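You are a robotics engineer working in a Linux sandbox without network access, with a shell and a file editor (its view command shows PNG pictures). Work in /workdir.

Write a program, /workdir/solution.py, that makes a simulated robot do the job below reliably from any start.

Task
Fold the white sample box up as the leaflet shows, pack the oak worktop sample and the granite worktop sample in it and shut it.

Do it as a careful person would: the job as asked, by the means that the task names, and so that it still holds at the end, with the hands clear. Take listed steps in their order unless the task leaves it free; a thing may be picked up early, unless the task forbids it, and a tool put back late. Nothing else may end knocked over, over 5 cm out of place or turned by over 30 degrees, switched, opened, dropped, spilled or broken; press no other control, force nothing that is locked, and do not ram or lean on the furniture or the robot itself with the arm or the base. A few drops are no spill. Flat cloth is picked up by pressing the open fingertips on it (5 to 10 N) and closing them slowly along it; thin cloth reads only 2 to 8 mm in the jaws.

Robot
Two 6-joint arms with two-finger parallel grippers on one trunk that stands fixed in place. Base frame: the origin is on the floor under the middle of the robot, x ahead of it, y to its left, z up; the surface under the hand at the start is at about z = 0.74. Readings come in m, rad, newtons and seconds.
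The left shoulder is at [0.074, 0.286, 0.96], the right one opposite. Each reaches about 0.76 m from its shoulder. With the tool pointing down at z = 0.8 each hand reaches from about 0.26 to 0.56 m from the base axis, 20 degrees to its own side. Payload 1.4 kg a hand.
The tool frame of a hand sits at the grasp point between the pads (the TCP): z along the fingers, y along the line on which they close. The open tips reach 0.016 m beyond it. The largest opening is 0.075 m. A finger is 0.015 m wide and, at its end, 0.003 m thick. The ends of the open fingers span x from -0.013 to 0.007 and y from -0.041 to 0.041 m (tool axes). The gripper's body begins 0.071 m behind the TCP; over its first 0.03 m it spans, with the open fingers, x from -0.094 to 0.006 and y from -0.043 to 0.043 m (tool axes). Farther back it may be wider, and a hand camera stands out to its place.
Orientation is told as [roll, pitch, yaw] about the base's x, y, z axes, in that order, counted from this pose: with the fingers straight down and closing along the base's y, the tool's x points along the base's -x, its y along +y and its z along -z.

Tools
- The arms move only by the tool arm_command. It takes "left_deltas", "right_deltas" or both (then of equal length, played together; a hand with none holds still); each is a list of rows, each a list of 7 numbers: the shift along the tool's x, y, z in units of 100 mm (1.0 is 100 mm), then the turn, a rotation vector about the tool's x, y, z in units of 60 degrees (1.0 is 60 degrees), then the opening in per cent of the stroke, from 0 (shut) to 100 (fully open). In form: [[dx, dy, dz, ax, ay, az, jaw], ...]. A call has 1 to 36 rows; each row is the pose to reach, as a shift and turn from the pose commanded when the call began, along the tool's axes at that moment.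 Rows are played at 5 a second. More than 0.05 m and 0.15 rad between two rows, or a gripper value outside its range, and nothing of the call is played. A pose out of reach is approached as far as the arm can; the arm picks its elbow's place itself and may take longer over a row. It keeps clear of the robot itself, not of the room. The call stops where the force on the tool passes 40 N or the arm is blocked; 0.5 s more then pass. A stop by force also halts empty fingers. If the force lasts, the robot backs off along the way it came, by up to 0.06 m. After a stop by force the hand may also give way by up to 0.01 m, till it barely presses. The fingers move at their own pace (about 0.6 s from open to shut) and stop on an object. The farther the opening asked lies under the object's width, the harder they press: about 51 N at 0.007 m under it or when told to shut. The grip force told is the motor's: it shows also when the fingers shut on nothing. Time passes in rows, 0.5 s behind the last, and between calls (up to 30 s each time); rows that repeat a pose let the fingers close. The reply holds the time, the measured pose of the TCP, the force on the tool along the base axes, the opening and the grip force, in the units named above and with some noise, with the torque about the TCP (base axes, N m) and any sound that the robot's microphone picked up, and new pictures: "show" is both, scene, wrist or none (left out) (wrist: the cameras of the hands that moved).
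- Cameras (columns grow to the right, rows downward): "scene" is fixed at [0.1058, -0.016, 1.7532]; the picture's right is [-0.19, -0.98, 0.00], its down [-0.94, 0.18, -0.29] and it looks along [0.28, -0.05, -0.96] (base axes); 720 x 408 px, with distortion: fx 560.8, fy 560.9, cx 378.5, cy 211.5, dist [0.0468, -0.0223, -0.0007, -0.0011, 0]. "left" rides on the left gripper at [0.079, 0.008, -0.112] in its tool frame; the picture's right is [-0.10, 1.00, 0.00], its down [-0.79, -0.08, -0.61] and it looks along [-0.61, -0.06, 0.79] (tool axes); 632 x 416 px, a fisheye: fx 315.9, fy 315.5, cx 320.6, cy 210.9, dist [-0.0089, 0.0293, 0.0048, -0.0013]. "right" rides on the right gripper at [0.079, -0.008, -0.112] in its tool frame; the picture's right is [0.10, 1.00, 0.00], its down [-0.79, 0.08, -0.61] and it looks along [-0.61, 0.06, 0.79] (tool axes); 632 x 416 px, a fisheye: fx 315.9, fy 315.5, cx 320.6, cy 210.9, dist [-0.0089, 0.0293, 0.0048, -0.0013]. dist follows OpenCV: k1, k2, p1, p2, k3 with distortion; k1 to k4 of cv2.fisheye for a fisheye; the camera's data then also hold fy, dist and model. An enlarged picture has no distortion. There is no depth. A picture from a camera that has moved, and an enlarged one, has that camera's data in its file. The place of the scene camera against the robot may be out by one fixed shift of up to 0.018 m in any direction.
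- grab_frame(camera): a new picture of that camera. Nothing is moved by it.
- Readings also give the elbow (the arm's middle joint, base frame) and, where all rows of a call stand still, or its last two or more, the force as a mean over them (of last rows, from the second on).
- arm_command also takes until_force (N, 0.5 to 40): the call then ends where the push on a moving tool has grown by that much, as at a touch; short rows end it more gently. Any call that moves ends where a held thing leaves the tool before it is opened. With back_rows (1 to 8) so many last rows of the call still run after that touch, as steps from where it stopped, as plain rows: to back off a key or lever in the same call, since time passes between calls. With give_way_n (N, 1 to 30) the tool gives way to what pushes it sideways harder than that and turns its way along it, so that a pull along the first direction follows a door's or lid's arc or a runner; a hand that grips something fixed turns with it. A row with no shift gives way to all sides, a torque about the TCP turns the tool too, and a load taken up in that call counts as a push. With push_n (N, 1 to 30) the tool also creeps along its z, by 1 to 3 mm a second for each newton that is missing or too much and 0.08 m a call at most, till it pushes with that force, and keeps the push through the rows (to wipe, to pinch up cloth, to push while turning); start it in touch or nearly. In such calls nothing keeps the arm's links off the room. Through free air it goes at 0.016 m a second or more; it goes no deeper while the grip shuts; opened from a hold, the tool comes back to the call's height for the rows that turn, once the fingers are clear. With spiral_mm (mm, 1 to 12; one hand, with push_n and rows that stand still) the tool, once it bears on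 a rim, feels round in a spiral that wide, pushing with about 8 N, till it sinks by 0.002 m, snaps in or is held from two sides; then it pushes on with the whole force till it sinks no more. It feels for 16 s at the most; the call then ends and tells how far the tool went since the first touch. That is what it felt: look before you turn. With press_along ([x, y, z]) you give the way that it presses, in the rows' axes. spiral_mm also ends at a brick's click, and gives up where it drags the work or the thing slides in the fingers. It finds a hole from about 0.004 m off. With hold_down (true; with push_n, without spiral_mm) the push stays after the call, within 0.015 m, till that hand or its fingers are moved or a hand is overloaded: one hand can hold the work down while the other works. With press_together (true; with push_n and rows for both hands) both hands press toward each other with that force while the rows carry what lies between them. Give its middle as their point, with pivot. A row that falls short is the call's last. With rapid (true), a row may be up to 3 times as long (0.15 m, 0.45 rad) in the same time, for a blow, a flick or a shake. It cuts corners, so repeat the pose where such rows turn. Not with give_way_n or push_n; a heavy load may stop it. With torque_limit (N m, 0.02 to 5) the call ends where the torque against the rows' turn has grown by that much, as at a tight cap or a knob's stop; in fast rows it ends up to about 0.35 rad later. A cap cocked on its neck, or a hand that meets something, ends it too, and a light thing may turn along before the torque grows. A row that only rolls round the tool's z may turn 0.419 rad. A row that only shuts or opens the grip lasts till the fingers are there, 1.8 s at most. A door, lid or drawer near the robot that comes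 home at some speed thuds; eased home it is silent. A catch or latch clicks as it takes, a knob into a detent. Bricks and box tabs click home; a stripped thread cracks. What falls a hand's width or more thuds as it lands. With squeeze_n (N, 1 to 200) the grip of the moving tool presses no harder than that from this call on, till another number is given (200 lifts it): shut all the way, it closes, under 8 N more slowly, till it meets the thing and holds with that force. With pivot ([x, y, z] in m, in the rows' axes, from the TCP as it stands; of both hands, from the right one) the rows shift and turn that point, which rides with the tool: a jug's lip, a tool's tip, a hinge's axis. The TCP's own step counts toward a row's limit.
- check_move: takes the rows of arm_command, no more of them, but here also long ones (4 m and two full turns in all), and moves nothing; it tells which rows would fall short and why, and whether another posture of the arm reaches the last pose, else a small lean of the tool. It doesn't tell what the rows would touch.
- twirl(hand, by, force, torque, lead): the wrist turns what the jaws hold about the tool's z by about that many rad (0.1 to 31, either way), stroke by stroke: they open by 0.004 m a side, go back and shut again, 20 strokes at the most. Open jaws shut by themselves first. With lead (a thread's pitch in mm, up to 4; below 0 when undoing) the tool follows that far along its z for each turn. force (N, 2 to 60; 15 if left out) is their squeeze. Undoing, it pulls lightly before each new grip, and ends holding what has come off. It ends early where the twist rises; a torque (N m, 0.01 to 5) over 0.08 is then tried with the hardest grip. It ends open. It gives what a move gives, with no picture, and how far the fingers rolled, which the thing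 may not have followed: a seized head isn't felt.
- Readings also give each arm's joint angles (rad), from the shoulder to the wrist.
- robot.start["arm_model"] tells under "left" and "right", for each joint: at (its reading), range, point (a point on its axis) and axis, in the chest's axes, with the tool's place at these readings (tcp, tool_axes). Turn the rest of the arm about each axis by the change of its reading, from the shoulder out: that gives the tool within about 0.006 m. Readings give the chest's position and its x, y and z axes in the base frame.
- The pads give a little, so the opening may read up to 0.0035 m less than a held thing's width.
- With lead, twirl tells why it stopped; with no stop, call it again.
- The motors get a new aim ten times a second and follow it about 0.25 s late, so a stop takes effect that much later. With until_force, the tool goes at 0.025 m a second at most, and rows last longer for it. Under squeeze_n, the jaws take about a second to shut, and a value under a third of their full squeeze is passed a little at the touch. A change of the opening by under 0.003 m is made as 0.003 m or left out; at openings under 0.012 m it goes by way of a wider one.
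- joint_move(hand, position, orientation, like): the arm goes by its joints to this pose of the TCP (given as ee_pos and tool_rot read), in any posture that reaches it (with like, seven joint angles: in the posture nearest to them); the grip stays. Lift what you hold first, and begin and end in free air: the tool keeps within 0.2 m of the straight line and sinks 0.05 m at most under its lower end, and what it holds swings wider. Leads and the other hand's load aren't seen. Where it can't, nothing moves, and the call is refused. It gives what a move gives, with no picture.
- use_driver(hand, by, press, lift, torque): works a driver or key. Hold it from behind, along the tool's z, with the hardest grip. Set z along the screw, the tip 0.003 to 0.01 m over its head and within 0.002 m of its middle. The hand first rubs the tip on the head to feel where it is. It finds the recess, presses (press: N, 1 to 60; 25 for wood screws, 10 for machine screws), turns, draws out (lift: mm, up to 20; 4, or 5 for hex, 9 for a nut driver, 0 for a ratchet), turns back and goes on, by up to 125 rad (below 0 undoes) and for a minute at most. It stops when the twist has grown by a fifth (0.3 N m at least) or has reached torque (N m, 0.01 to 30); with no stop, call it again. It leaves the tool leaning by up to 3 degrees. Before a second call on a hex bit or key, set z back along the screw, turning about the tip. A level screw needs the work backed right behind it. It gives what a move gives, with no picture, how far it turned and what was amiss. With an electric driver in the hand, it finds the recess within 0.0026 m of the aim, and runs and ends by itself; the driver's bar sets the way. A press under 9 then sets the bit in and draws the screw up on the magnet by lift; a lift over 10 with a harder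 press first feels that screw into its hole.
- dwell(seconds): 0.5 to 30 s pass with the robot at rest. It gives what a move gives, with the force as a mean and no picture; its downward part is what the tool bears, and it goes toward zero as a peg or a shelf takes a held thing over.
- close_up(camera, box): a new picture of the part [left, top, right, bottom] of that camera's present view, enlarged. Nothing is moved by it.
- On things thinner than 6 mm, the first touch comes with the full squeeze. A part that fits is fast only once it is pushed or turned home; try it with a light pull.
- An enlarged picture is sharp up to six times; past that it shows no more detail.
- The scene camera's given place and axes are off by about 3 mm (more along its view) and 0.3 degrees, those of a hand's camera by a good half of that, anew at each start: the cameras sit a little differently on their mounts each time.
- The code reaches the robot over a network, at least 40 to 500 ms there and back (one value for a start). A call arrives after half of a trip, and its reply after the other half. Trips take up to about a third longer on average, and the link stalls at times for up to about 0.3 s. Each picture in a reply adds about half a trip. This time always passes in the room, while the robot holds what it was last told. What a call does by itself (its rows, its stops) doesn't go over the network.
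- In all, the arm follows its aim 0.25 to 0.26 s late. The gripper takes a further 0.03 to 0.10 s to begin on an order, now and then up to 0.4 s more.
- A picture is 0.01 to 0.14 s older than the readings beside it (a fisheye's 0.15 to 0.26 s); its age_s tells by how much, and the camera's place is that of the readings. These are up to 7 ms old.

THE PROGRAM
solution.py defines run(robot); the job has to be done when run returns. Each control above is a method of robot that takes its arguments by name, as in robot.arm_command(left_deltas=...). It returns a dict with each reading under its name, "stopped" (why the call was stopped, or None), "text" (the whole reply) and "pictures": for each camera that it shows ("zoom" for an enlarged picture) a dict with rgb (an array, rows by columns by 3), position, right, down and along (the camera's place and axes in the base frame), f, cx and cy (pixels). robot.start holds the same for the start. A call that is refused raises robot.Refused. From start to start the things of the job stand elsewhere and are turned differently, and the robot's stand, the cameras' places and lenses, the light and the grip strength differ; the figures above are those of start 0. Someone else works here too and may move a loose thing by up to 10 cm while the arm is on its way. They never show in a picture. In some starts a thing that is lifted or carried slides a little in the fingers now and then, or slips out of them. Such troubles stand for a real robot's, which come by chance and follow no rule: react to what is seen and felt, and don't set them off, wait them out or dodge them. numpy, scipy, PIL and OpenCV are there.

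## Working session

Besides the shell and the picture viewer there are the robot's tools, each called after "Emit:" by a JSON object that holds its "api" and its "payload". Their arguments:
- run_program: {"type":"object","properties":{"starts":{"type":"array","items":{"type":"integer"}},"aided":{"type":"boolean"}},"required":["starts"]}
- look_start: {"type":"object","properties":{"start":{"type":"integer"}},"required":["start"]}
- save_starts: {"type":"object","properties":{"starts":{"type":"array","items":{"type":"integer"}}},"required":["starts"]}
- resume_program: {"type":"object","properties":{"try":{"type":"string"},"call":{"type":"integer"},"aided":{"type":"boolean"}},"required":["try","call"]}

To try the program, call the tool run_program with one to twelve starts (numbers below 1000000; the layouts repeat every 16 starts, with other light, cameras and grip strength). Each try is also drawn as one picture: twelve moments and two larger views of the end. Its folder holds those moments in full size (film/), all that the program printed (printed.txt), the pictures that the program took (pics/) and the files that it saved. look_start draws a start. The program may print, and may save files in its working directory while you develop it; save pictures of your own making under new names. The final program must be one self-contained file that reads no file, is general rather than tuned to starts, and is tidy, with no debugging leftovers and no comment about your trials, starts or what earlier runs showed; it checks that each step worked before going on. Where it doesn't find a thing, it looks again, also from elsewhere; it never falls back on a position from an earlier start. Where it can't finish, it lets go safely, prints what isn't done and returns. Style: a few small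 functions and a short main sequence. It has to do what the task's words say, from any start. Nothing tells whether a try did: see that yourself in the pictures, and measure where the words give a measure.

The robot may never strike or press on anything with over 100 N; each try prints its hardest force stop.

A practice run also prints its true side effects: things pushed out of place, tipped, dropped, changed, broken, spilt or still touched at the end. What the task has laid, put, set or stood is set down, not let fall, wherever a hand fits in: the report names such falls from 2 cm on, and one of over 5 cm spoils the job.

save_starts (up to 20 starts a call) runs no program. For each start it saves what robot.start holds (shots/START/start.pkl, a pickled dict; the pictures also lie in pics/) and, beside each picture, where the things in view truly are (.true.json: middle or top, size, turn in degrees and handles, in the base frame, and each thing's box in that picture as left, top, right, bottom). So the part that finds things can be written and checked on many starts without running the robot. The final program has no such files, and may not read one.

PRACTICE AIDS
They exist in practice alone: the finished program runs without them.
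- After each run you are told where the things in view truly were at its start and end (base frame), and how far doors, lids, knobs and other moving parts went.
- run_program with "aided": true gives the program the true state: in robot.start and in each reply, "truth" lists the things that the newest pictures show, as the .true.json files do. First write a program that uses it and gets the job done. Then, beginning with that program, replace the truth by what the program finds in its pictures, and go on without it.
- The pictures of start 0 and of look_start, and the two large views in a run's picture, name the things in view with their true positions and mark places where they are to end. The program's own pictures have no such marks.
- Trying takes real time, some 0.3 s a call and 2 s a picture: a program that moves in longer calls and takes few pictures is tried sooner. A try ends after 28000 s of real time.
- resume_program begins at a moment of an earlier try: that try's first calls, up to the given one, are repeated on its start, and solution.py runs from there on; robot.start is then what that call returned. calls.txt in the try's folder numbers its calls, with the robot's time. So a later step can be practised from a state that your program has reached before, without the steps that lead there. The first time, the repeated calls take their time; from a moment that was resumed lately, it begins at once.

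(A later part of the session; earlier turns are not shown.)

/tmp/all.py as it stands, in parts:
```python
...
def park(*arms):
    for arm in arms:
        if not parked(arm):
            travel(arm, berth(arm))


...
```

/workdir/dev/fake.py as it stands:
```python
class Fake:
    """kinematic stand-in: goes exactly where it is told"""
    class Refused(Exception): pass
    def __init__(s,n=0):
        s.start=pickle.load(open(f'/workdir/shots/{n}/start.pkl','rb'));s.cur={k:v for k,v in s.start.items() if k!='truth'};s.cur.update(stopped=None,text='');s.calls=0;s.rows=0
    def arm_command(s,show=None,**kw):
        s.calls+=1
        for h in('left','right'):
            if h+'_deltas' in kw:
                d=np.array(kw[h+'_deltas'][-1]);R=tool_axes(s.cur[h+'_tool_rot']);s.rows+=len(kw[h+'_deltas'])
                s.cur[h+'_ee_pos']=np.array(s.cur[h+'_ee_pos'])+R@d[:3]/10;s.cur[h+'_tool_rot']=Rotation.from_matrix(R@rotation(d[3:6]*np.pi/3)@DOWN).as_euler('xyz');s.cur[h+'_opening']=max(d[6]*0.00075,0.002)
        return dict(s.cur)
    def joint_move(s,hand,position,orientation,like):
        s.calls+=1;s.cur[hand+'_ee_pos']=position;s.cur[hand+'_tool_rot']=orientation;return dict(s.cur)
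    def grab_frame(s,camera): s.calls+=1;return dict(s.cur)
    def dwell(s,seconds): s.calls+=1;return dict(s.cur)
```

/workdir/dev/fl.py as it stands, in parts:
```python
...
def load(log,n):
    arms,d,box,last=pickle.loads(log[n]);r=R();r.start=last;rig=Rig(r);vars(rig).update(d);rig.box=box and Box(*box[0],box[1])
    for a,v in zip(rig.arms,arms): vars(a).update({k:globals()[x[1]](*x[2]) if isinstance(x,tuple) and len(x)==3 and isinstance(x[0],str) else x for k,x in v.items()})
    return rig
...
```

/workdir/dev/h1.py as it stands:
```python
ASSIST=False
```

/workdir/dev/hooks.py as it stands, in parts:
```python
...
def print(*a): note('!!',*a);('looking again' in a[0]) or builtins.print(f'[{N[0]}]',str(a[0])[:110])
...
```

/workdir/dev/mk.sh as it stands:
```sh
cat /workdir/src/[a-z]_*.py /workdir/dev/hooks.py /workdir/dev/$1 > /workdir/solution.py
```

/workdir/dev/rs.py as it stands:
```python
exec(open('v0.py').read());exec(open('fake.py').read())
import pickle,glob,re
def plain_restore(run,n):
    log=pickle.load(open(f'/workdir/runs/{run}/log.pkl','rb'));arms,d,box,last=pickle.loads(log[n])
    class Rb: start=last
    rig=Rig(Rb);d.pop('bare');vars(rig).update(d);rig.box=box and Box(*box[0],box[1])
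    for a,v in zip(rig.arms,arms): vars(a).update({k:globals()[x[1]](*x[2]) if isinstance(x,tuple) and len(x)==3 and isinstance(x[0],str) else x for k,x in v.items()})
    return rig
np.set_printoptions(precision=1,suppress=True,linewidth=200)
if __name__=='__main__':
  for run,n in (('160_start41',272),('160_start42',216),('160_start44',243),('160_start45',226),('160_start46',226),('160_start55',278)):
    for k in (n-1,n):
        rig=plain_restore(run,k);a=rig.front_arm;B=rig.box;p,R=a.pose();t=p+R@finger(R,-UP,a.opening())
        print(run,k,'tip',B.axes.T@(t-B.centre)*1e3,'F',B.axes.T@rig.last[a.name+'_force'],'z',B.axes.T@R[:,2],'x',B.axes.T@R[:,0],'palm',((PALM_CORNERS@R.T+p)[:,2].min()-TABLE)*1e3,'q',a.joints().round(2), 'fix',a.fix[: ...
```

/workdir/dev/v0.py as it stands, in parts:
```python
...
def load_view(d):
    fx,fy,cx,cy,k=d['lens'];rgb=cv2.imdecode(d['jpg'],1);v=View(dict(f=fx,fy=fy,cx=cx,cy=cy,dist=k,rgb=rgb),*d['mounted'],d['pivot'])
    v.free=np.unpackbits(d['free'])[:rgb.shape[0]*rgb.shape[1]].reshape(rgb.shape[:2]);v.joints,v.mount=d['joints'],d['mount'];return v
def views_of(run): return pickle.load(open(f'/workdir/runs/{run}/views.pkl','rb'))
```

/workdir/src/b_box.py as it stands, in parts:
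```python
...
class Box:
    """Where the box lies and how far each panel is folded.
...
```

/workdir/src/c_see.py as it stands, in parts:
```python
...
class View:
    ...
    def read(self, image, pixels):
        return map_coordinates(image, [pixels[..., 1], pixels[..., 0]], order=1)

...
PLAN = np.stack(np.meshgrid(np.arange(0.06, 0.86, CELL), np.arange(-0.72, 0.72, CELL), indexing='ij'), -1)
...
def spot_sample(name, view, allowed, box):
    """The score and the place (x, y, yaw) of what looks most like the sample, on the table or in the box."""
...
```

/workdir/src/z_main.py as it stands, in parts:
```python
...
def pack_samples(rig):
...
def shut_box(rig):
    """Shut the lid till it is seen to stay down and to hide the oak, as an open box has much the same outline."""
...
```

```bash
cd /workdir/dev; cat > w5.py <<'EOF'
exec(open('rs.py').read().split("if __name__")[0])
import sys
R=[]
for run in sorted(glob.glob('/workdir/runs/16[045]_start*'))[int(sys.argv[1])::2]:
    r=run.split('/')[-1];V=views_of(r);rig=plain_restore(r,-1)
    foot,right,left=rig.leaflet;x,y=np.moveaxis(PLAN,-1,0)
    allowed=(x>rig.table_edge)&(y>rig.table_sides[-1])&(y<rig.table_sides[1])&~((x>foot)&(y>right)&(y<left))
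    true={}
    for k,d in enumerate(V):
        for n in ('oak','granite'):
            t=d['truth'].get(n+' worktop sample')
            if t: true[n]=np.array(t['centre'][:2])
        if 'find_samples' in d['tag'] or 'hover_over' in d['tag']:
            v=load_view(d);box=Box(*d['box'][0],d['box'][1])
            for n in ('oak','granite'):
                sc,pl=spot_sample(n,v,allowed,box);dist=np.hypot(*(pl[:2]-true[n])) if n in true else 9
                R.append((r,k,n,float(sc),dist,d['tag'][-2:]))
pickle.dump(R,open(f'/tmp/r{sys.argv[1]}.pkl','wb'))
EOF
(python w5.py 0 & python w5.py 1; wait); python - <<'EOF'
import pickle,numpy as np
R=sum((pickle.load(open(f'/tmp/r{i}.pkl','rb')) for i in (0,1)),[])
for n in ('oak','granite'):
    pos=np.array([r[3] for r in R if r[2]==n and r[4]<.06]);neg=np.array([r[3] for r in R if r[2]==n and r[4]>=.06])
    b=np.arange(0.2,1.01,.05);print(n,(b*100).round().astype(int));print(np.histogram(pos,b)[0]);print(np.histogram(neg,b)[0])
    print([(r[0],r[1],round(r[3],2),round(r[4],2)) for r in R if r[2]==n and r[4]>=.06 and r[3]>.42])
EOF
```

```text
oak [ 20  25  30  35  40  45  50  55  60  65  70  75  80  85  90  95 100]
[  1   3   2   3   1   4   2   2   2   5  23  47  30 103   3   0]
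[ 4 77 41 28  1  4  0  0  0  0  0  0  0  0  0  0]
[('164_start64', 21, 0.46, np.float64(0.72)), ('164_start64', 23, 0.48, np.float64(0.52)), ('165_start80', 21, 0.47, np.float64(0.71)), ('165_start80', 23, 0.49, np.float64(0.52))]
granite [ 20  25  30  35  40  45  50  55  60  65  70  75  80  85  90  95 100]
[ 0  1  4  0  0  4  7  6 10 18  8 10 19 80  1  0]
[  6 211   3   0   0   0   0   0   0   0   0   0   0   0   0   0]
[]
```

```bash
cd /workdir/dev; cat > h3.py <<'EOF'
FROM=('165_start82',491);ASSIST=False
def main(rig):
    pack_samples(rig);shut_box(rig);print('done');park(*rig.arms)
EOF
sh mk.sh h3.py; sed -n '489,493p' ../runs/165_start82/calls.txt | cut -c1-150; grep -n "def restore" -A12 hooks.py
```

```text
489 1670.3 s grab_frame
490 1677.1 s arm_command
491 1677.3 s grab_frame
492 1685.2 s arm_command
493 1685.5 s grab_frame
22:def restore(robot,run,n):
23-    log=pickle.load(open(f'/workdir/runs/{run}/log.pkl','rb'));arms,d,box,last=pickle.loads(log[n])
24-    assert abs(last['time_s']-robot.start['time_s'])<25,(last['time_s'],robot.start['time_s'])
25-    st=robot.start;robot.start=last;rig=Rig(robot);robot.start=st;d['bare']=np.unpackbits(d['bare'])[:rig.bare.size].reshape(rig.bare.shape)>0;vars(rig).update(d);rig.box=box and Box(*box[0],box[1])
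26-    for a,v in zip(rig.arms,arms): vars(a).update({k:globals()[x[1]](*x[2]) if isinstance(x,tuple) and len(x)==3 and isinstance(x[0],str) else x for k,x in v.items()})
27-    LOG[:]=log[:n];N[0]=n;return rig
28-def stack(): return [f.name for f in traceback.extract_stack()]
29-_call=Rig.call
30-def call(self,tool,**kw):
31-    LOG.append(state(self));RIG[0]=self
32-    try: r=_call(self,tool,**kw)
33-    except Setback: LOG.pop();raise
34-    N[0]+=1
```

Emit:
{"api": "resume_program", "payload": {"try": "165_start82", "call": 491, "aided": true}}

```text
start 82: the program ran to its end; ended at 1790 s after 31 calls; force stops 0; side effects: none; picture: runs/166_start82/film.png
truly, at the start (base frame, m): white sample box middle [0.482, 0.075, 0.741], turned 16.0 degrees; oak worktop sample middle [0.487, 0.423, 0.75], turned 6.0 degrees; white sample box inside top [0.482, 0.077, 0.743], turned 16.0 degrees; granite worktop sample middle [0.509, -0.257, 0.75], turned 95.0 degrees; white sample box left lid wing middle [0.329, 0.239, 0.741], turned to 0.0 degrees (shut 90.0, open 0.0); white sample box left back ear middle [0.347, 0.141, 0.741], turned to 0.0 degrees (shut 90.0, open 0.0); white sample box lid middle [0.426, 0.265, 0.741], turned to 0.0 degrees (shut 90.0, open 0.0); white sample box back wall middle [0.454, 0.173, 0.741], turned to -0.0 degrees (shut 90.0, open 0.0); white sample box lid flap middle [0.4, 0.352, 0.741], turned to 0.0 degrees (shut 90.0, open 0.0); white sample box left side middle [0.376, 0.044, 0.741], turned to 0.0 degrees (shut 90.0, open 0.0); white sample box right lid wing middle [0.522, 0.296, 0.741], turned to 0.0 degrees (shut 90.0, open 0.0); white sample box right back ear middle [0.56, 0.204, 0.741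], turned to 0.0 degrees (shut 90.0, open 0.0); white sample box right side middle [0.589, 0.107, 0.741], turned to 0.0 degrees (shut 90.0, open 0.0); white sample box left front ear middle [0.405, -0.054, 0.741], turned to -0.0 degrees (shut 90.0, open 0.0); white sample box front wall middle [0.511, -0.022, 0.741], turned to -0.0 degrees (shut 90.0, open 0.0); white sample box wall top middle [0.519, -0.048, 0.741], turned to -0.0 degrees (shut 90.0, open 0.0)
truly, at the end (base frame, m): white sample box inside top [0.401, -0.047, 0.743], turned 1.0 degrees; white sample box wall top middle [0.403, -0.122, 0.79], turned to 91.3 degrees (shut 90.0, open 0.0); white sample box front wall middle [0.403, -0.125, 0.766], turned to 89.4 degrees (shut 90.0, open 0.0); white sample box inner wall middle [0.403, -0.118, 0.766], turned to 87.8 degrees (shut 90.0, open 0.0); white sample box left side middle [0.315, -0.051, 0.766], turned to 89.7 degrees (shut 90.0, open 0.0); white sample box left lid wing middle [0.32, -0.046, 0.768], turned to 91.3 degrees (shut 90.0, open 0.0); white sample box back wall middle [0.399, 0.029, 0.766], turned to 87.6 degrees (shut 90.0, open 0.0); white sample box lid middle [0.401, -0.041, 0.787], turned to 95.0 degrees (shut 90.0, open 0.0); white sample box right side middle [0.488, -0.047, 0.766], turned to 89.7 degrees (shut 90.0, open 0.0)
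truly, parts that move: white sample box left lid wing turns from 90 (shut) to 0 (open) degrees: 0 at the start, 0 to 92.5 on the way, 91.3 at the end; white sample box left back ear turns from 90 (shut) to 0 (open) degrees: 0 at the start, -27 to 160.7 on the way, 89.4 at the end; white sample box lid turns from 90 (shut) to 0 (open) degrees: 0 at the start, -0.5 to 95.1 on the way, 95 at the end; white sample box back wall turns from 90 (shut) to 0 (open) degrees: -0 at the start, -1.9 to 90.5 on the way, 87.6 at the end; white sample box lid flap turns from 90 (shut) to 0 (open) degrees: 0 at the start, 0 to 129.5 on the way, 84.6 at the end; white sample box left side turns from 90 (shut) to 0 (open) degrees: 0 at the start, 0 to 143.2 on the way, 89.7 at the end; white sample box right lid wing turns from 90 (shut) to 0 (open) degrees: 0 at the start, 0 to 89.6 on the way, 88.1 at the end; white sample box right back ear turns from 90 (shut) to 0 (open) degrees: 0 at the start, -19.2 to 156.3 on the way, 89.5 at the end
[521] done
```

```bash
cd /workdir; cat src/[a-z]_*.py > solution.py; cp solution.py dev/good_167.py; awk 'length>120' solution.py; python -c "
import ast,sys
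src=open('solution.py').read();t=ast.parse(src)
names={n.id for n in ast.walk(t) if isinstance(n,ast.Name) and isinstance(n.ctx,ast.Load)}|{n.attr for n in ast.walk(t) if isinstance(n,ast.Attribute)}
defs=[n.name for n in ast.walk(t) if isinstance(n,(ast.FunctionDef,ast.ClassDef))]+[x.id for n in t.body if isinstance(n,ast.Assign) for tt in n.targets for x in ast.walk(tt) if isinstance(x,ast.Name)]
print('unused',[d for d in defs if d not in names and not d.startswith('__')])
import solution"; wc -l solution.py; grep -n "open(\|truth\|pickle" solution.py
```

```text
unused ['run']
2165 solution.py
```

Emit:
{"api": "run_program", "payload": {"starts": [100,101,102,104,106,108,109,110,111,112,113,114]}}

```text
start 100: the program ran to its end; ended at 1758 s after 536 calls; force stops 1, the hardest at 40 N; side effects: none; picture: runs/167_start100/film.png
truly, at the start (base frame, m): white sample box middle [0.323, -0.006, 0.741], turned 24.0 degrees; oak worktop sample middle [0.346, 0.401, 0.75], turned -22.0 degrees; white sample box inside top [0.323, -0.004, 0.743], turned 24.0 degrees; granite worktop sample middle [0.312, -0.41, 0.75], turned 91.0 degrees; white sample box inner wall middle [0.388, -0.149, 0.741], turned to -0.0 degrees (shut 90.0, open 0.0); white sample box wall top middle [0.376, -0.124, 0.741], turned to -0.0 degrees (shut 90.0, open 0.0); white sample box front wall middle [0.365, -0.098, 0.741], turned to -0.0 degrees (shut 90.0, open 0.0); white sample box left front ear middle [0.264, -0.145, 0.741], turned to -0.0 degrees (shut 90.0, open 0.0); white sample box back wall middle [0.282, 0.086, 0.741], turned to -0.0 degrees (shut 90.0, open 0.0); white sample box right back ear middle [0.383, 0.132, 0.741], turned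 to 0.0 degrees (shut 90.0, open 0.0); white sample box lid middle [0.242, 0.174, 0.741], turned to -0.0 degrees (shut 90.0, open 0.0); white sample box right lid wing middle [0.333, 0.218, 0.741], turned to 0.0 degrees (shut 90.0, open 0.0); white sample box right front ear middle [0.467, -0.054, 0.741], turned to -0.0 degrees (shut 90.0, open 0.0); white sample box right side middle [0.425, 0.04, 0.741], turned to 0.0 degrees (shut 90.0, open 0.0); white sample box left side middle [0.222, -0.052, 0.741], turned to 0.0 degrees (shut 90.0, open 0.0); white sample box left back ear middle [0.181, 0.04, 0.741], turned to 0.0 degrees (shut 90.0, open 0.0)
truly, at the end (base frame, m): white sample box wall top middle [0.367, -0.109, 0.791], turned to 90.4 degrees (shut 90.0, open 0.0); white sample box front wall middle [0.367, -0.113, 0.766], turned to 89.4 degrees (shut 90.0, open 0.0); white sample box inner wall middle [0.366, -0.106, 0.766], turned to 88.8 degrees (shut 90.0, open 0.0); white sample box left side middle [0.276, -0.041, 0.766], turned to 89.7 degrees (shut 90.0, open 0.0); white sample box left lid wing middle [0.279, -0.036, 0.768], turned to 87.9 degrees (shut 90.0, open 0.0); white sample box lid middle [0.362, -0.029, 0.787], turned to 95.0 degrees (shut 90.0, open 0.0); white sample box back wall middle [0.357, 0.041, 0.766], turned to 87.6 degrees (shut 90.0, open 0.0); white sample box right side middle [0.449, -0.031, 0.766], turned to 89.7 degrees (shut 90.0, open 0.0)
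truly, parts that move: white sample box inner wall turns from 90 (shut) to 0 (open) degrees: -0 at the start, -0 to 109.5 on the way, 88.8 at the end; white sample box wall top turns from 90 (shut) to 0 (open) degrees: -0 at the start, -0.1 to 98.2 on the way, 90.4 at the end; white sample box front wall turns from 90 (shut) to 0 (open) degrees: -0 at the start, -0 to 90.6 on the way, 89.4 at the end; white sample box left front ear turns from 90 (shut) to 0 (open) degrees: -0 at the start, -18.6 to 160.6 on the way, 89.6 at the end; white sample box back wall turns from 90 (shut) to 0 (open) degrees: -0 at the start, -1.5 to 90.5 on the way, 87.6 at the end; white sample box right back ear turns from 90 (shut) to 0 (open) degrees: 0 at the start, -16.6 to 156 on the way, 89.6 at the end; white sample box lid turns from 90 (shut) to 0 (open) degrees: -0 at the start, -0.5 to 95 on the way, 95 at the end; white sample box right lid wing turns from 90 (shut) to 0 (open) degrees: 0 at the start, 0 to 89 on the way, 87.9 at the end
move the granite sample aside: the sample is not in the fingers; looking again
fold the near wing up: stopped in row 16 (left hand): the force on the tool passed its limit at 40 N (the readings are from after the stop); the commanded pose is now the measured one; looking again
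The box is folded, packed and shut.

start 101: the program ran to its end; ended at 1737 s after 485 calls; force stops 1, the hardest at 40 N; side effects: none; picture: runs/167_start101/film.png
truly, at the start (base frame, m): white sample box middle [0.37, -0.143, 0.741], turned -14.0 degrees; oak worktop sample middle [0.457, 0.229, 0.75], turned -11.0 degrees; white sample box inside top [0.371, -0.142, 0.743], turned -14.0 degrees; granite worktop sample middle [0.442, -0.452, 0.75], turned 22.0 degrees; white sample box front wall middle [0.345, -0.241, 0.741], turned to -0.0 degrees (shut 90.0, open 0.0); white sample box wall top middle [0.338, -0.268, 0.741], turned to -0.0 degrees (shut 90.0, open 0.0); white sample box inner wall middle [0.331, -0.295, 0.741], turned to 0.0 degrees (shut 90.0, open 0.0); white sample box left front ear middle [0.237, -0.215, 0.741], turned to -0.0 degrees (shut 90.0, open 0.0); white sample box left side middle [0.263, -0.116, 0.741], turned to 0.0 degrees (shut 90.0, open 0.0); white sample box right front ear middle [0.452, -0.27, 0.741], turned to -0.0 degrees (shut 90.0, open 0.0); white sample box right side middle [0.478, -0.171, 0.741], turned to 0.0 degrees (shut 90.0, open 0.0); white sample box back wall middle [0.395, -0.045, 0.741], turned to -0.0 degrees (shut 90.0, open 0.0); white sample box left back ear middle [0.288, -0.018, 0.741], turned to 0.0 degrees (shut 90.0, open 0.0); short pine block middle [0.5, 0.63, 0.91], turned -5.0 degrees; white sample box right back ear middle [0.503, -0.073, 0.741], turned to 0.0 degrees (shut 90.0, open 0.0); white sample box lid flap middle [0.442, 0.137, 0.741], turned to 0.0 degrees (shut 90.0, open 0.0)
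truly, at the end (base frame, m): white sample box inside top [0.386, -0.032, 0.743], turned 3.0 degrees; white sample box wall top middle [0.39, -0.107, 0.791], turned to 90.3 degrees (shut 90.0, open 0.0); white sample box front wall middle [0.391, -0.111, 0.766], turned to 89.4 degrees (shut 90.0, open 0.0); white sample box inner wall middle [0.39, -0.104, 0.766], turned to 88.9 degrees (shut 90.0, open 0.0); short pine block middle [0.5, 0.63, 0.91], turned -5.0 degrees; white sample box left side middle [0.3, -0.039, 0.766], turned to 89.7 degrees (shut 90.0, open 0.0); white sample box left lid wing middle [0.303, -0.034, 0.768], turned to 88.4 degrees (shut 90.0, open 0.0); white sample box back wall middle [0.381, 0.044, 0.766], turned to 87.6 degrees (shut 90.0, open 0.0); white sample box lid middle [0.386, -0.027, 0.787], turned to 95.1 degrees (shut 90.0, open 0.0); white sample box right side middle [0.473, -0.029, 0.766], turned to 89.7 degrees (shut 90.0, open 0.0)
truly, parts that move: white sample box front wall turns from 90 (shut) to 0 (open) degrees: -0 at the start, -0 to 90.6 on the way, 89.4 at the end; white sample box wall top turns from 90 (shut) to 0 (open) degrees: -0 at the start, -0.1 to 98.3 on the way, 90.3 at the end; white sample box inner wall turns from 90 (shut) to 0 (open) degrees: 0 at the start, -0.1 to 104.9 on the way, 88.9 at the end; white sample box left front ear turns from 90 (shut) to 0 (open) degrees: -0 at the start, -21 to 160.5 on the way, 89.6 at the end; white sample box left side turns from 90 (shut) to 0 (open) degrees: 0 at the start, 0 to 142.1 on the way, 89.7 at the end; white sample box right front ear turns from 90 (shut) to 0 (open) degrees: -0 at the start, -16.5 to 157.5 on the way, 89.6 at the end; white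 sample box right side turns from 90 (shut) to 0 (open) degrees: 0 at the start, 0 to 141.6 on the way, 89.7 at the end; white sample box back wall turns from 90 (shut) to 0 (open) degrees: -0 at the start, -1.9 to 90.5 on the way, 87.6 at the end
fold the near wing up: stopped in row 3 (left hand): the force on the tool passed its limit at 40 N (the readings are from after the stop); the commanded pose is now the measured one; looking again
The box is folded, packed and shut.

start 102: the program ran to its end; ended at 1745 s after 558 calls; force stops 1, the hardest at 40 N; side effects: none; picture: runs/167_start102/film.png
truly, at the start (base frame, m): white sample box middle [0.435, -0.169, 0.741], turned -9.0 degrees; oak worktop sample middle [0.495, 0.31, 0.75], turned -86.0 degrees; white sample box inside top [0.435, -0.167, 0.743], turned -9.0 degrees; granite worktop sample middle [0.557, -0.493, 0.75], turned 20.0 degrees; white sample box left front ear middle [0.309, -0.252, 0.741], turned to -0.0 degrees (shut 90.0, open 0.0); white sample box front wall middle [0.418, -0.269, 0.741], turned to -0.0 degrees (shut 90.0, open 0.0); white sample box wall top middle [0.414, -0.296, 0.741], turned to -0.0 degrees (shut 90.0, open 0.0); white sample box inner wall middle [0.409, -0.323, 0.741], turned to 0.0 degrees (shut 90.0, open 0.0); white sample box left side middle [0.325, -0.151, 0.741], turned to 0.0 degrees (shut 90.0, open 0.0); white sample box right front ear middle [0.528, -0.288, 0.741], turned to -0.0 degrees (shut 90.0, open 0.0); white sample box left back ear middle [0.341, -0.051, 0.741], turned to 0.0 degrees (shut 90.0, open 0.0); white sample box back wall middle [0.451, -0.069, 0.741], turned to -0.0 degrees (shut 90.0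, open 0.0); white sample box right side middle [0.544, -0.187, 0.741], turned to 0.0 degrees (shut 90.0, open 0.0); white sample box right back ear middle [0.56, -0.087, 0.741], turned to 0.0 degrees (shut 90.0, open 0.0); white sample box left lid wing middle [0.367, 0.045, 0.741], turned to 0.0 degrees (shut 90.0, open 0.0); short pine block middle [0.55, 0.68, 0.91], turned -5.0 degrees
truly, at the end (base frame, m): white sample box inside top [0.4, -0.044, 0.743], turned 4.0 degrees; white sample box wall top middle [0.406, -0.119, 0.791], turned to 90.4 degrees (shut 90.0, open 0.0); white sample box front wall middle [0.406, -0.122, 0.766], turned to 89.4 degrees (shut 90.0, open 0.0); white sample box inner wall middle [0.405, -0.115, 0.766], turned to 88.7 degrees (shut 90.0, open 0.0); white sample box left side middle [0.314, -0.052, 0.766], turned to 89.7 degrees (shut 90.0, open 0.0); white sample box left lid wing middle [0.318, -0.047, 0.768], turned to 87.9 degrees (shut 90.0, open 0.0); white sample box lid middle [0.4, -0.039, 0.787], turned to 94.7 degrees (shut 90.0, open 0.0); white sample box back wall middle [0.395, 0.032, 0.766], turned to 87.9 degrees (shut 90.0, open 0.0); short pine block middle [0.55, 0.68, 0.91], turned -5.0 degrees; white sample box right side middle [0.487, -0.039, 0.766], turned to 89.7 degrees (shut 90.0, open 0.0)
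truly, parts that move: white sample box left front ear turns from 90 (shut) to 0 (open) degrees: -0 at the start, -20.5 to 160.8 on the way, 89.6 at the end; white sample box front wall turns from 90 (shut) to 0 (open) degrees: -0 at the start, -0 to 90.6 on the way, 89.4 at the end; white sample box wall top turns from 90 (shut) to 0 (open) degrees: -0 at the start, -0 to 98.2 on the way, 90.4 at the end; white sample box inner wall turns from 90 (shut) to 0 (open) degrees: 0 at the start, 0 to 106.4 on the way, 88.7 at the end; white sample box left side turns from 90 (shut) to 0 (open) degrees: 0 at the start, 0 to 142 on the way, 89.7 at the end; white sample box right front ear turns from 90 (shut) to 0 (open) degrees: -0 at the start, -14.9 to 155.3 on the way, 89.6 at the end; white sample box left back ear turns from 90 (shut) to 0 (open) degrees: 0 at the start, -20.7 to 161.2 on the way, 89.4 at the end; white sample box back wall turns from 90 (shut) to 0 (open) degrees: -0 at the start, -1.8 to 90.5 on the way, 87.9 at the end
fold the far wing up: stopped in row 18 (left hand): the force on the tool passed its limit at 40 N (the readings are from after the stop); the commanded pose is now the measured one; looking again
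The box is folded, packed and shut.

start 104: the program ran to its end; ended at 1609 s after 507 calls; force stops 2, the hardest at 40 N; side effects: none; picture: runs/167_start104/film.png
truly, at the start (base frame, m): white sample box middle [0.435, -0.031, 0.741], turned 4.0 degrees; oak worktop sample middle [0.518, 0.355, 0.75], turned 154.0 degrees; white sample box inside top [0.435, -0.03, 0.743], turned 4.0 degrees; granite worktop sample middle [0.533, -0.407, 0.75], turned 36.0 degrees; short pine block middle [0.55, 0.73, 0.91], turned -5.0 degrees; white sample box lid flap middle [0.415, 0.257, 0.741], turned to 0.0 degrees (shut 90.0, open 0.0); white sample box left lid wing middle [0.321, 0.162, 0.741], turned to 0.0 degrees (shut 90.0, open 0.0); white sample box lid middle [0.421, 0.165, 0.741], turned to 0.0 degrees (shut 90.0, open 0.0); white sample box inner wall middle [0.446, -0.188, 0.741], turned to 0.0 degrees (shut 90.0, open 0.0); caliper slider middle [0.522, 0.894, 0.888], slid to 0.06 (shut 0.0, open 0.105); white sample box right lid wing middle [0.521, 0.176, 0.741], turned to 0.0 degrees (shut 90.0, open 0.0); white sample box left front ear middle [0.331, -0.141, 0.741], turned to -0.0 degrees (shut 90.0, open 0.0)
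truly, at the end (base frame, m): white sample box wall top middle [0.393, -0.108, 0.79], turned to 91.4 degrees (shut 90.0, open 0.0); white sample box front wall middle [0.393, -0.111, 0.766], turned to 89.4 degrees (shut 90.0, open 0.0); white sample box inner wall middle [0.392, -0.104, 0.766], turned to 87.8 degrees (shut 90.0, open 0.0); white sample box left side middle [0.299, -0.044, 0.766], turned to 89.7 degrees (shut 90.0, open 0.0); white sample box back wall middle [0.377, 0.043, 0.766], turned to 87.6 degrees (shut 90.0, open 0.0); white sample box lid middle [0.384, -0.028, 0.787], turned to 95.1 degrees (shut 90.0, open 0.0); white sample box right side middle [0.471, -0.025, 0.766], turned to 89.7 degrees (shut 90.0, open 0.0)
truly, parts that move: white sample box lid flap turns from 90 (shut) to 0 (open) degrees: 0 at the start, 0 to 125.5 on the way, 84.6 at the end; white sample box left lid wing turns from 90 (shut) to 0 (open) degrees: 0 at the start, 0 to 91.8 on the way, 89.2 at the end; white sample box lid turns from 90 (shut) to 0 (open) degrees: 0 at the start, -0.6 to 95.1 on the way, 95.1 at the end; white sample box inner wall turns from 90 (shut) to 0 (open) degrees: 0 at the start, 0 to 111.2 on the way, 87.8 at the end; caliper slider slides from 0 (shut) to 105 (open) mm: 60 at the start, 60 to 60 on the way, 60 at the end; white sample box right lid wing turns from 90 (shut) to 0 (open) degrees: 0 at the start, 0 to 90.5 on the way, 89.3 at the end; white sample box left front ear turns from 90 (shut) to 0 (open) degrees: -0 at the start, -22.1 to 160.2 on the way, 89.6 at the end; white sample box wall top turns from 90 (shut) to 0 (open) degrees: -0 at the start, -0.1 to 98 on the way, 91.4 at the end
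fold the far side up: stopped in row 22 (left hand): the force on the tool passed its limit at 40 N (the readings are from after the stop); the commanded pose is now the measured one; looking again
fold the far wing up: stopped in row 10 (left hand): the force on the tool passed its limit at 40 N (the readings are from after the stop); the commanded pose is now the measured one; looking again
lift the lid: the box is not as it was; looking again
pack the oak sample: the sample is not in the fingers; looking again
The box is folded, packed and shut.

start 106: the program ran to its end; ended at 1466 s after 452 calls; force stops 0; side effects: none; picture: runs/167_start106/film.png
truly, at the start (base frame, m): white sample box middle [0.489, -0.177, 0.741], turned -5.0 degrees; oak worktop sample middle [0.524, 0.298, 0.75], turned -67.0 degrees; white sample box inside top [0.489, -0.175, 0.743], turned -5.0 degrees; granite worktop sample middle [0.505, -0.484, 0.75], turned 158.0 degrees; short pine block middle [0.55, 0.68, 0.91], turned -5.0 degrees; white sample box inner wall middle [0.475, -0.333, 0.741], turned to 0.0 degrees (shut 90.0, open 0.0); white sample box left front ear middle [0.369, -0.269, 0.741], turned to -0.0 degrees (shut 90.0, open 0.0); white sample box wall top middle [0.478, -0.306, 0.741], turned to -0.0 degrees (shut 90.0, open 0.0); white sample box lid flap middle [0.514, 0.111, 0.741], turned to 0.0 degrees (shut 90.0, open 0.0); white sample box front wall middle [0.48, -0.278, 0.741], turned to -0.0 degrees (shut 90.0, open 0.0); white sample box left lid wing middle [0.406, 0.031, 0.741], turned to 0.0 degrees (shut 90.0, open 0.0)
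truly, at the end (base frame, m): white sample box inside top [0.39, -0.03, 0.743], turned 6.0 degrees; white sample box wall top middle [0.397, -0.105, 0.79], turned to 92.4 degrees (shut 90.0, open 0.0); white sample box front wall middle [0.398, -0.108, 0.766], turned to 89.4 degrees (shut 90.0, open 0.0); white sample box inner wall middle [0.397, -0.101, 0.766], turned to 86.7 degrees (shut 90.0, open 0.0); white sample box lid flap middle [0.396, -0.097, 0.764], turned to 84.6 degrees (shut 90.0, open 0.0); white sample box left side middle [0.304, -0.04, 0.766], turned to 89.7 degrees (shut 90.0, open 0.0); white sample box left lid wing middle [0.308, -0.035, 0.768], turned to 88.7 degrees (shut 90.0, open 0.0); white sample box back wall middle [0.382, 0.045, 0.766], turned to 87.6 degrees (shut 90.0, open 0.0); white sample box lid middle [0.389, -0.025, 0.787], turned to 95.1 degrees (shut 90.0, open 0.0); short pine block middle [0.55, 0.68, 0.91], turned -5.0 degrees; white sample box right side middle [0.476, -0.024, 0.766], turned to 89.7 degrees (shut 90.0, open 0.0)
truly, parts that move: white sample box inner wall turns from 90 (shut) to 0 (open) degrees: 0 at the start, 0 to 108.1 on the way, 86.7 at the end; white sample box left front ear turns from 90 (shut) to 0 (open) degrees: -0 at the start, -22.1 to 160.4 on the way, 89.6 at the end; white sample box wall top turns from 90 (shut) to 0 (open) degrees: -0 at the start, -0 to 98.3 on the way, 92.4 at the end; white sample box lid flap turns from 90 (shut) to 0 (open) degrees: 0 at the start, 0 to 129.2 on the way, 84.6 at the end; white sample box front wall turns from 90 (shut) to 0 (open) degrees: -0 at the start, -0 to 90.6 on the way, 89.4 at the end; white sample box left lid wing turns from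 90 (shut) to 0 (open) degrees: 0 at the start, 0 to 92.4 on the way, 88.7 at the end; white sample box left side turns from 90 (shut) to 0 (open) degrees: 0 at the start, 0 to 142.5 on the way, 89.7 at the end; white sample box left back ear turns from 90 (shut) to 0 (open) degrees: 0 at the start, -22.3 to 159.9 on the way, 89.4 at the end
The box is folded, packed and shut.

start 108: the program ran to its end; ended at 1640 s after 509 calls; force stops 3, the hardest at 40 N; side effects: none; picture: runs/167_start108/film.png
truly, at the start (base frame, m): white sample box middle [0.372, -0.007, 0.741], turned 157.0 degrees; oak worktop sample middle [0.372, 0.215, 0.75], turned -11.0 degrees; white sample box inside top [0.371, -0.009, 0.743], turned 157.0 degrees; granite worktop sample middle [0.293, -0.443, 0.75], turned 84.0 degrees; white sample box right front ear middle [0.309, 0.13, 0.741], turned to -0.0 degrees (shut 90.0, open 0.0); white sample box lid middle [0.296, -0.19, 0.741], turned to 0.0 degrees (shut 90.0, open 0.0); white sample box left lid wing middle [0.388, -0.231, 0.741], turned to 0.0 degrees (shut 90.0, open 0.0); white sample box back wall middle [0.333, -0.101, 0.741], turned to -0.0 degrees (shut 90.0, open 0.0); white sample box right side middle [0.269, 0.035, 0.741], turned to 0.0 degrees (shut 90.0, open 0.0); white sample box front wall middle [0.411, 0.086, 0.741], turned to -0.0 degrees (shut 90.0, open 0.0); white sample box left back ear middle [0.436, -0.143, 0.741], turned to 0.0 degrees (shut 90.0, open 0.0); white sample box wall top middle [0.422, 0.112, 0.741], turned to -0.0 degrees (shut 90.0, open 0.0); white sample box inner wall middle [0.432, 0.137, 0.741], turned to 0.0 degrees (shut 90.0, open 0.0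); white sample box lid flap middle [0.261, -0.274, 0.741], turned to 0.0 degrees (shut 90.0, open 0.0); white sample box right lid wing middle [0.202, -0.154, 0.741], turned to 0.0 degrees (shut 90.0, open 0.0); white sample box right back ear middle [0.231, -0.058, 0.741], turned to 0.0 degrees (shut 90.0, open 0.0)
truly, at the end (base frame, m): white sample box middle [0.385, 0.031, 0.742], turned 174.0 degrees; oak worktop sample middle [0.483, 0.432, 0.75], turned 89.0 degrees; white sample box inside top [0.384, 0.029, 0.743], turned 174.0 degrees; granite worktop sample middle [0.293, -0.443, 0.75], turned 84.0 degrees; white sample box lid flap middle [0.356, -0.256, 0.742], turned to 1.2 degrees (shut 90.0, open 0.0); white sample box inner wall middle [0.395, 0.132, 0.806], turned to 66.5 degrees (shut 90.0, open 0.0); white sample box wall top middle [0.396, 0.141, 0.782], turned to 0.1 degrees (shut 90.0, open 0.0); white sample box right lid wing middle [0.264, -0.158, 0.742], turned to 0.5 degrees (shut 90.0, open 0.0); white sample box lid middle [0.365, -0.165, 0.741], turned to 0.1 degrees (shut 90.0, open 0.0); white sample box right front ear middle [0.334, 0.111, 0.768], turned to 88.6 degrees (shut 90.0, open 0.0); white sample box front wall middle [0.394, 0.123, 0.76], turned to 50.1 degrees (shut 90.0, open 0.0); white sample box left lid wing middle [0.465, -0.178, 0.742], turned to 0.1 degrees (shut 90.0, open 0.0); white sample box left front ear middle [0.454, 0.102, 0.771], turned to 81.2 degrees (shut 90.0, open 0.0); white sample box right back ear middle [0.279, -0.058, 0.766], turned to -16.9 degrees (shut 90.0, open 0.0); white sample box right side middle [0.297, 0.04, 0.766], turned to 87.0 degrees (shut 90.0, open 0.0); white sample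 box back wall middle [0.374, -0.07, 0.742], turned to -0.1 degrees (shut 90.0, open 0.0)
truly, parts that move: white sample box right front ear turns from 90 (shut) to 0 (open) degrees: -0 at the start, -17.2 to 160.7 on the way, 88.6 at the end; white sample box lid turns from 90 (shut) to 0 (open) degrees: 0 at the start, -0.2 to 16.2 on the way, 0.1 at the end; white sample box left lid wing turns from 90 (shut) to 0 (open) degrees: 0 at the start, -0.2 to 2.3 on the way, 0.1 at the end; white sample box back wall turns from 90 (shut) to 0 (open) degrees: -0 at the start, -4.6 to 6.4 on the way, -0.1 at the end; white sample box right side turns from 90 (shut) to 0 (open) degrees: 0 at the start, 0 to 141.7 on the way, 87 at the end; white sample box front wall turns from 90 (shut) to 0 (open) degrees: -0 at the start, -0.1 to 90.9 on the way, 50.1 at the end; white sample box left back ear turns from 90 (shut) to 0 (open) degrees: 0 at the start, -13.7 to 0.2 on the way, -12.2 at the end; white sample box wall top turns from 90 (shut) to 0 (open) degrees: -0 at the start, -16 to 98.8 on the way, 0.1 at the end
fold the near side up: stopped in row 5 (right hand): the force on the tool passed its limit at 40 N (the readings are from after the stop); the commanded pose is now the measured one; looking again
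fold the near side up: stopped in row 3 (left hand): the force on the tool passed its limit at 40 N (the readings are from after the stop); the commanded pose is now the measured one; looking again
raise the front wall: stopped in row 7 (left hand): the force on the tool passed its limit at 40 N (the readings are from after the stop); the commanded pose is now the measured one; looking again
fold the far front ear in: the fingers missed the card; looking again
fold the far front ear in: the fingers missed the card; looking again
Not finished: could not raise the front wall.

start 109: the program ran to its end; ended at 1557 s after 485 calls; force stops 1, the hardest at 40 N; side effects: none; picture: runs/167_start109/film.png
truly, at the start (base frame, m): white sample box middle [0.334, -0.074, 0.741], turned 2.0 degrees; oak worktop sample middle [0.442, 0.379, 0.75], turned 140.0 degrees; white sample box inside top [0.334, -0.072, 0.743], turned 2.0 degrees; granite worktop sample middle [0.476, -0.39, 0.75], turned 40.0 degrees; short pine block middle [0.45, 0.73, 0.91], turned -5.0 degrees; white sample box front wall middle [0.338, -0.175, 0.741], turned to -0.0 degrees (shut 90.0, open 0.0); white sample box wall top middle [0.339, -0.203, 0.741], turned to -0.0 degrees (shut 90.0, open 0.0); white sample box left front ear middle [0.227, -0.181, 0.741], turned to -0.0 degrees (shut 90.0, open 0.0); white sample box inner wall middle [0.34, -0.23, 0.741], turned to 0.0 degrees (shut 90.0, open 0.0); white sample box left side middle [0.223, -0.078, 0.741], turned to 0.0 degrees (shut 90.0, open 0.0); white sample box right front ear middle [0.449, -0.172, 0.741], turned to -0.0 degrees (shut 90.0, open 0.0); white sample box right side middle [0.445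, -0.069, 0.741], turned to 0.0 degrees (shut 90.0, open 0.0); white sample box back wall middle [0.33, 0.027, 0.741], turned to -0.0 degrees (shut 90.0, open 0.0); white sample box left back ear middle [0.219, 0.022, 0.741], turned to 0.0 degrees (shut 90.0, open 0.0); white sample box lid flap middle [0.322, 0.215, 0.741], turned to 0.0 degrees (shut 90.0, open 0.0); white sample box right back ear middle [0.441, 0.031, 0.741], turned to 0.0 degrees (shut 90.0, open 0.0)
truly, at the end (base frame, m): white sample box wall top middle [0.362, -0.11, 0.791], turned to 90.0 degrees (shut 90.0, open 0.0); white sample box front wall middle [0.362, -0.113, 0.766], turned to 89.4 degrees (shut 90.0, open 0.0); white sample box inner wall middle [0.361, -0.106, 0.766], turned to 89.2 degrees (shut 90.0, open 0.0); white sample box left side middle [0.269, -0.044, 0.766], turned to 89.7 degrees (shut 90.0, open 0.0); white sample box left lid wing middle [0.273, -0.039, 0.768], turned to 91.3 degrees (shut 90.0, open 0.0); white sample box lid middle [0.354, -0.03, 0.787], turned to 95.0 degrees (shut 90.0, open 0.0); white sample box back wall middle [0.348, 0.041, 0.766], turned to 87.6 degrees (shut 90.0, open 0.0); short pine block middle [0.45, 0.73, 0.91], turned -5.0 degrees; white sample box right side middle [0.441, -0.029, 0.766], turned to 89.7 degrees (shut 90.0, open 0.0)
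truly, parts that move: white sample box front wall turns from 90 (shut) to 0 (open) degrees: -0 at the start, -0 to 90.6 on the way, 89.4 at the end; white sample box wall top turns from 90 (shut) to 0 (open) degrees: -0 at the start, -0.1 to 98.3 on the way, 90 at the end; white sample box left front ear turns from 90 (shut) to 0 (open) degrees: -0 at the start, -17.3 to 160.4 on the way, 89.6 at the end; white sample box inner wall turns from 90 (shut) to 0 (open) degrees: 0 at the start, -0.1 to 108.7 on the way, 89.2 at the end; white sample box left side turns from 90 (shut) to 0 (open) degrees: 0 at the start, 0 to 141.4 on the way, 89.7 at the end; white sample box right front ear turns from 90 (shut) to 0 (open) degrees: -0 at the start, -10.4 to 157.5 on the way, 89.6 at the end; white sample box right side turns from 90 (shut) to 0 (open) degrees: 0 at the start, 0 to 137.3 on the way, 89.7 at the end; white sample box back wall turns from 90 (shut) to 0 (open) degrees: -0 at the start, -1.5 to 90.5 on the way, 87.6 at the end
fold the near side up: stopped in row 4 (left hand): the force on the tool passed its limit at 40 N (the readings are from after the stop); the commanded pose is now the measured one; looking again
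The box is folded, packed and shut.

start 110: the program ran to its end; ended at 1713 s after 497 calls; force stops 0; side effects: none; picture: runs/167_start110/film.png
truly, at the start (base frame, m): white sample box middle [0.458, 0.014, 0.741], turned 32.0 degrees; oak worktop sample middle [0.394, 0.396, 0.75], turned 167.0 degrees; white sample box inside top [0.457, 0.016, 0.743], turned 32.0 degrees; granite worktop sample middle [0.455, -0.303, 0.75], turned -41.0 degrees; white sample box lid middle [0.354, 0.182, 0.741], turned to -0.0 degrees (shut 90.0, open 0.0); white sample box left front ear middle [0.417, -0.131, 0.741], turned to -0.0 degrees (shut 90.0, open 0.0); white sample box lid flap middle [0.306, 0.26, 0.741], turned to 0.0 degrees (shut 90.0, open 0.0); white sample box left lid wing middle [0.267, 0.132, 0.741], turned to 0.0 degrees (shut 90.0, open 0.0); white sample box right lid wing middle [0.438, 0.238, 0.741], turned to 0.0 degrees (shut 90.0, open 0.0); white sample box back wall middle [0.404, 0.1, 0.741], turned to -0.0 degrees (shut 90.0, open 0.0); white sample box left side middle [0.363, -0.044, 0.741], turned to 0.0 degrees (shut 90.0, open 0.0); white sample box left back ear middle [0.31, 0.042, 0.741], turned to 0.0 degrees (shut 90.0, open 0.0); white sample box right back ear middle [0.499, 0.158, 0.741], turned to 0.0 degrees (shut 90.0, open 0.0); white sample box front wall middle [0.511, -0.072, 0.741], turned to -0.0 degrees (shut 90.0, open 0.0); white sample box wall top middle [0.525, -0.096, 0.741], turned to -0.0 degrees (shut 90.0, open 0.0); white sample box inner wall middle [0.54, -0.119, 0.741], turned to -0.0 degrees (shut 90.0, open 0.0)
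truly, at the end (base frame, m): white sample box inside top [0.399, -0.034, 0.743], turned 2.0 degrees; white sample box wall top middle [0.402, -0.109, 0.791], turned to 90.2 degrees (shut 90.0, open 0.0); white sample box front wall middle [0.402, -0.113, 0.766], turned to 89.4 degrees (shut 90.0, open 0.0); white sample box inner wall middle [0.401, -0.105, 0.766], turned to 89.0 degrees (shut 90.0, open 0.0); white sample box lid flap middle [0.401, -0.101, 0.764], turned to 84.6 degrees (shut 90.0, open 0.0); white sample box left side middle [0.312, -0.039, 0.766], turned to 89.7 degrees (shut 90.0, open 0.0); white sample box left lid wing middle [0.317, -0.034, 0.768], turned to 89.9 degrees (shut 90.0, open 0.0); white sample box back wall middle [0.396, 0.042, 0.766], turned to 87.6 degrees (shut 90.0, open 0.0); white sample box lid middle [0.399, -0.029, 0.787], turned to 95.0 degrees (shut 90.0, open 0.0); white sample box right side middle [0.485, -0.033, 0.766], turned to 89.7 degrees (shut 90.0, open 0.0)
truly, parts that move: white sample box lid turns from 90 (shut) to 0 (open) degrees: -0 at the start, -1 to 95 on the way, 95 at the end; white sample box left front ear turns from 90 (shut) to 0 (open) degrees: -0 at the start, -19.4 to 160.5 on the way, 89.6 at the end; white sample box lid flap turns from 90 (shut) to 0 (open) degrees: 0 at the start, 0 to 123.5 on the way, 84.6 at the end; white sample box left lid wing turns from 90 (shut) to 0 (open) degrees: 0 at the start, 0 to 91.3 on the way, 89.9 at the end; white sample box right lid wing turns from 90 (shut) to 0 (open) degrees: 0 at the start, 0 to 89.7 on the way, 89.2 at the end; white sample box back wall turns from 90 (shut) to 0 (open) degrees: -0 at the start, -3.6 to 90.5 on the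 way, 87.6 at the end; white sample box left side turns from 90 (shut) to 0 (open) degrees: 0 at the start, 0 to 142 on the way, 89.7 at the end; white sample box left back ear turns from 90 (shut) to 0 (open) degrees: 0 at the start, -19.6 to 160.2 on the way, 89.5 at the end
The box is folded, packed and shut.

start 111: the program ran to its end; ended at 1515 s after 495 calls; force stops 0; side effects: none; picture: runs/167_start111/film.png
truly, at the start (base frame, m): white sample box middle [0.437, -0.079, 0.741], turned 35.0 degrees; oak worktop sample middle [0.639, 0.2, 0.75], turned 90.0 degrees; white sample box inside top [0.436, -0.077, 0.743], turned 35.0 degrees; granite worktop sample middle [0.379, -0.385, 0.75], turned -175.0 degrees; white sample box lid flap middle [0.272, 0.158, 0.741], turned to 0.0 degrees (shut 90.0, open 0.0); white sample box right lid wing middle [0.405, 0.143, 0.741], turned to 0.0 degrees (shut 90.0, open 0.0); short pine block middle [0.55, 0.68, 0.91], turned -5.0 degrees; white sample box lid middle [0.325, 0.083, 0.741], turned to -0.0 degrees (shut 90.0, open 0.0); white sample box left front ear middle [0.405, -0.226, 0.741], turned to -0.0 degrees (shut 90.0, open 0.0); white sample box left lid wing middle [0.24, 0.028, 0.741], turned to 0.0 degrees (shut 90.0, open 0.0)
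truly, at the end (base frame, m): white sample box inside top [0.402, -0.028, 0.743], turned 3.0 degrees; white sample box wall top middle [0.407, -0.103, 0.79], turned to 91.5 degrees (shut 90.0, open 0.0); white sample box front wall middle [0.407, -0.106, 0.766], turned to 89.4 degrees (shut 90.0, open 0.0); white sample box inner wall middle [0.407, -0.099, 0.766], turned to 87.7 degrees (shut 90.0, open 0.0); white sample box left side middle [0.316, -0.035, 0.766], turned to 89.7 degrees (shut 90.0, open 0.0); white sample box left lid wing middle [0.32, -0.03, 0.768], turned to 88.2 degrees (shut 90.0, open 0.0); white sample box back wall middle [0.398, 0.048, 0.766], turned to 87.6 degrees (shut 90.0, open 0.0); white sample box lid middle [0.402, -0.023, 0.787], turned to 95.1 degrees (shut 90.0, open 0.0); short pine block middle [0.55, 0.68, 0.91], turned -5.0 degrees; white sample box right side middle [0.489, -0.024, 0.766], turned to 89.7 degrees (shut 90.0, open 0.0)
truly, parts that move: white sample box lid flap turns from 90 (shut) to 0 (open) degrees: 0 at the start, 0 to 124.1 on the way, 84.6 at the end; white sample box right lid wing turns from 90 (shut) to 0 (open) degrees: 0 at the start, 0 to 90.7 on the way, 90.3 at the end; white sample box lid turns from 90 (shut) to 0 (open) degrees: -0 at the start, -0.5 to 95.1 on the way, 95.1 at the end; white sample box left front ear turns from 90 (shut) to 0 (open) degrees: -0 at the start, -19.9 to 160.7 on the way, 89.6 at the end; white sample box left lid wing turns from 90 (shut) to 0 (open) degrees: 0 at the start, 0 to 90.7 on the way, 88.2 at the end; white sample box left side turns from 90 (shut) to 0 (open) degrees: 0 at the start, 0 to 141.9 on the way, 89.7 at the end; white sample box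 wall top turns from 90 (shut) to 0 (open) degrees: -0 at the start, -0 to 97.9 on the way, 91.5 at the end; white sample box inner wall turns from 90 (shut) to 0 (open) degrees: -0 at the start, -0 to 109.9 on the way, 87.7 at the end
roll the front wall over and lock it: stopped in row 3 (right hand): the held thing left the tool; the commanded pose is now the measured one; looking again
The box is folded, packed and shut.

start 112: the program ran to its end; ended at 1563 s after 472 calls; force stops 0; side effects: none; picture: runs/167_start112/film.png
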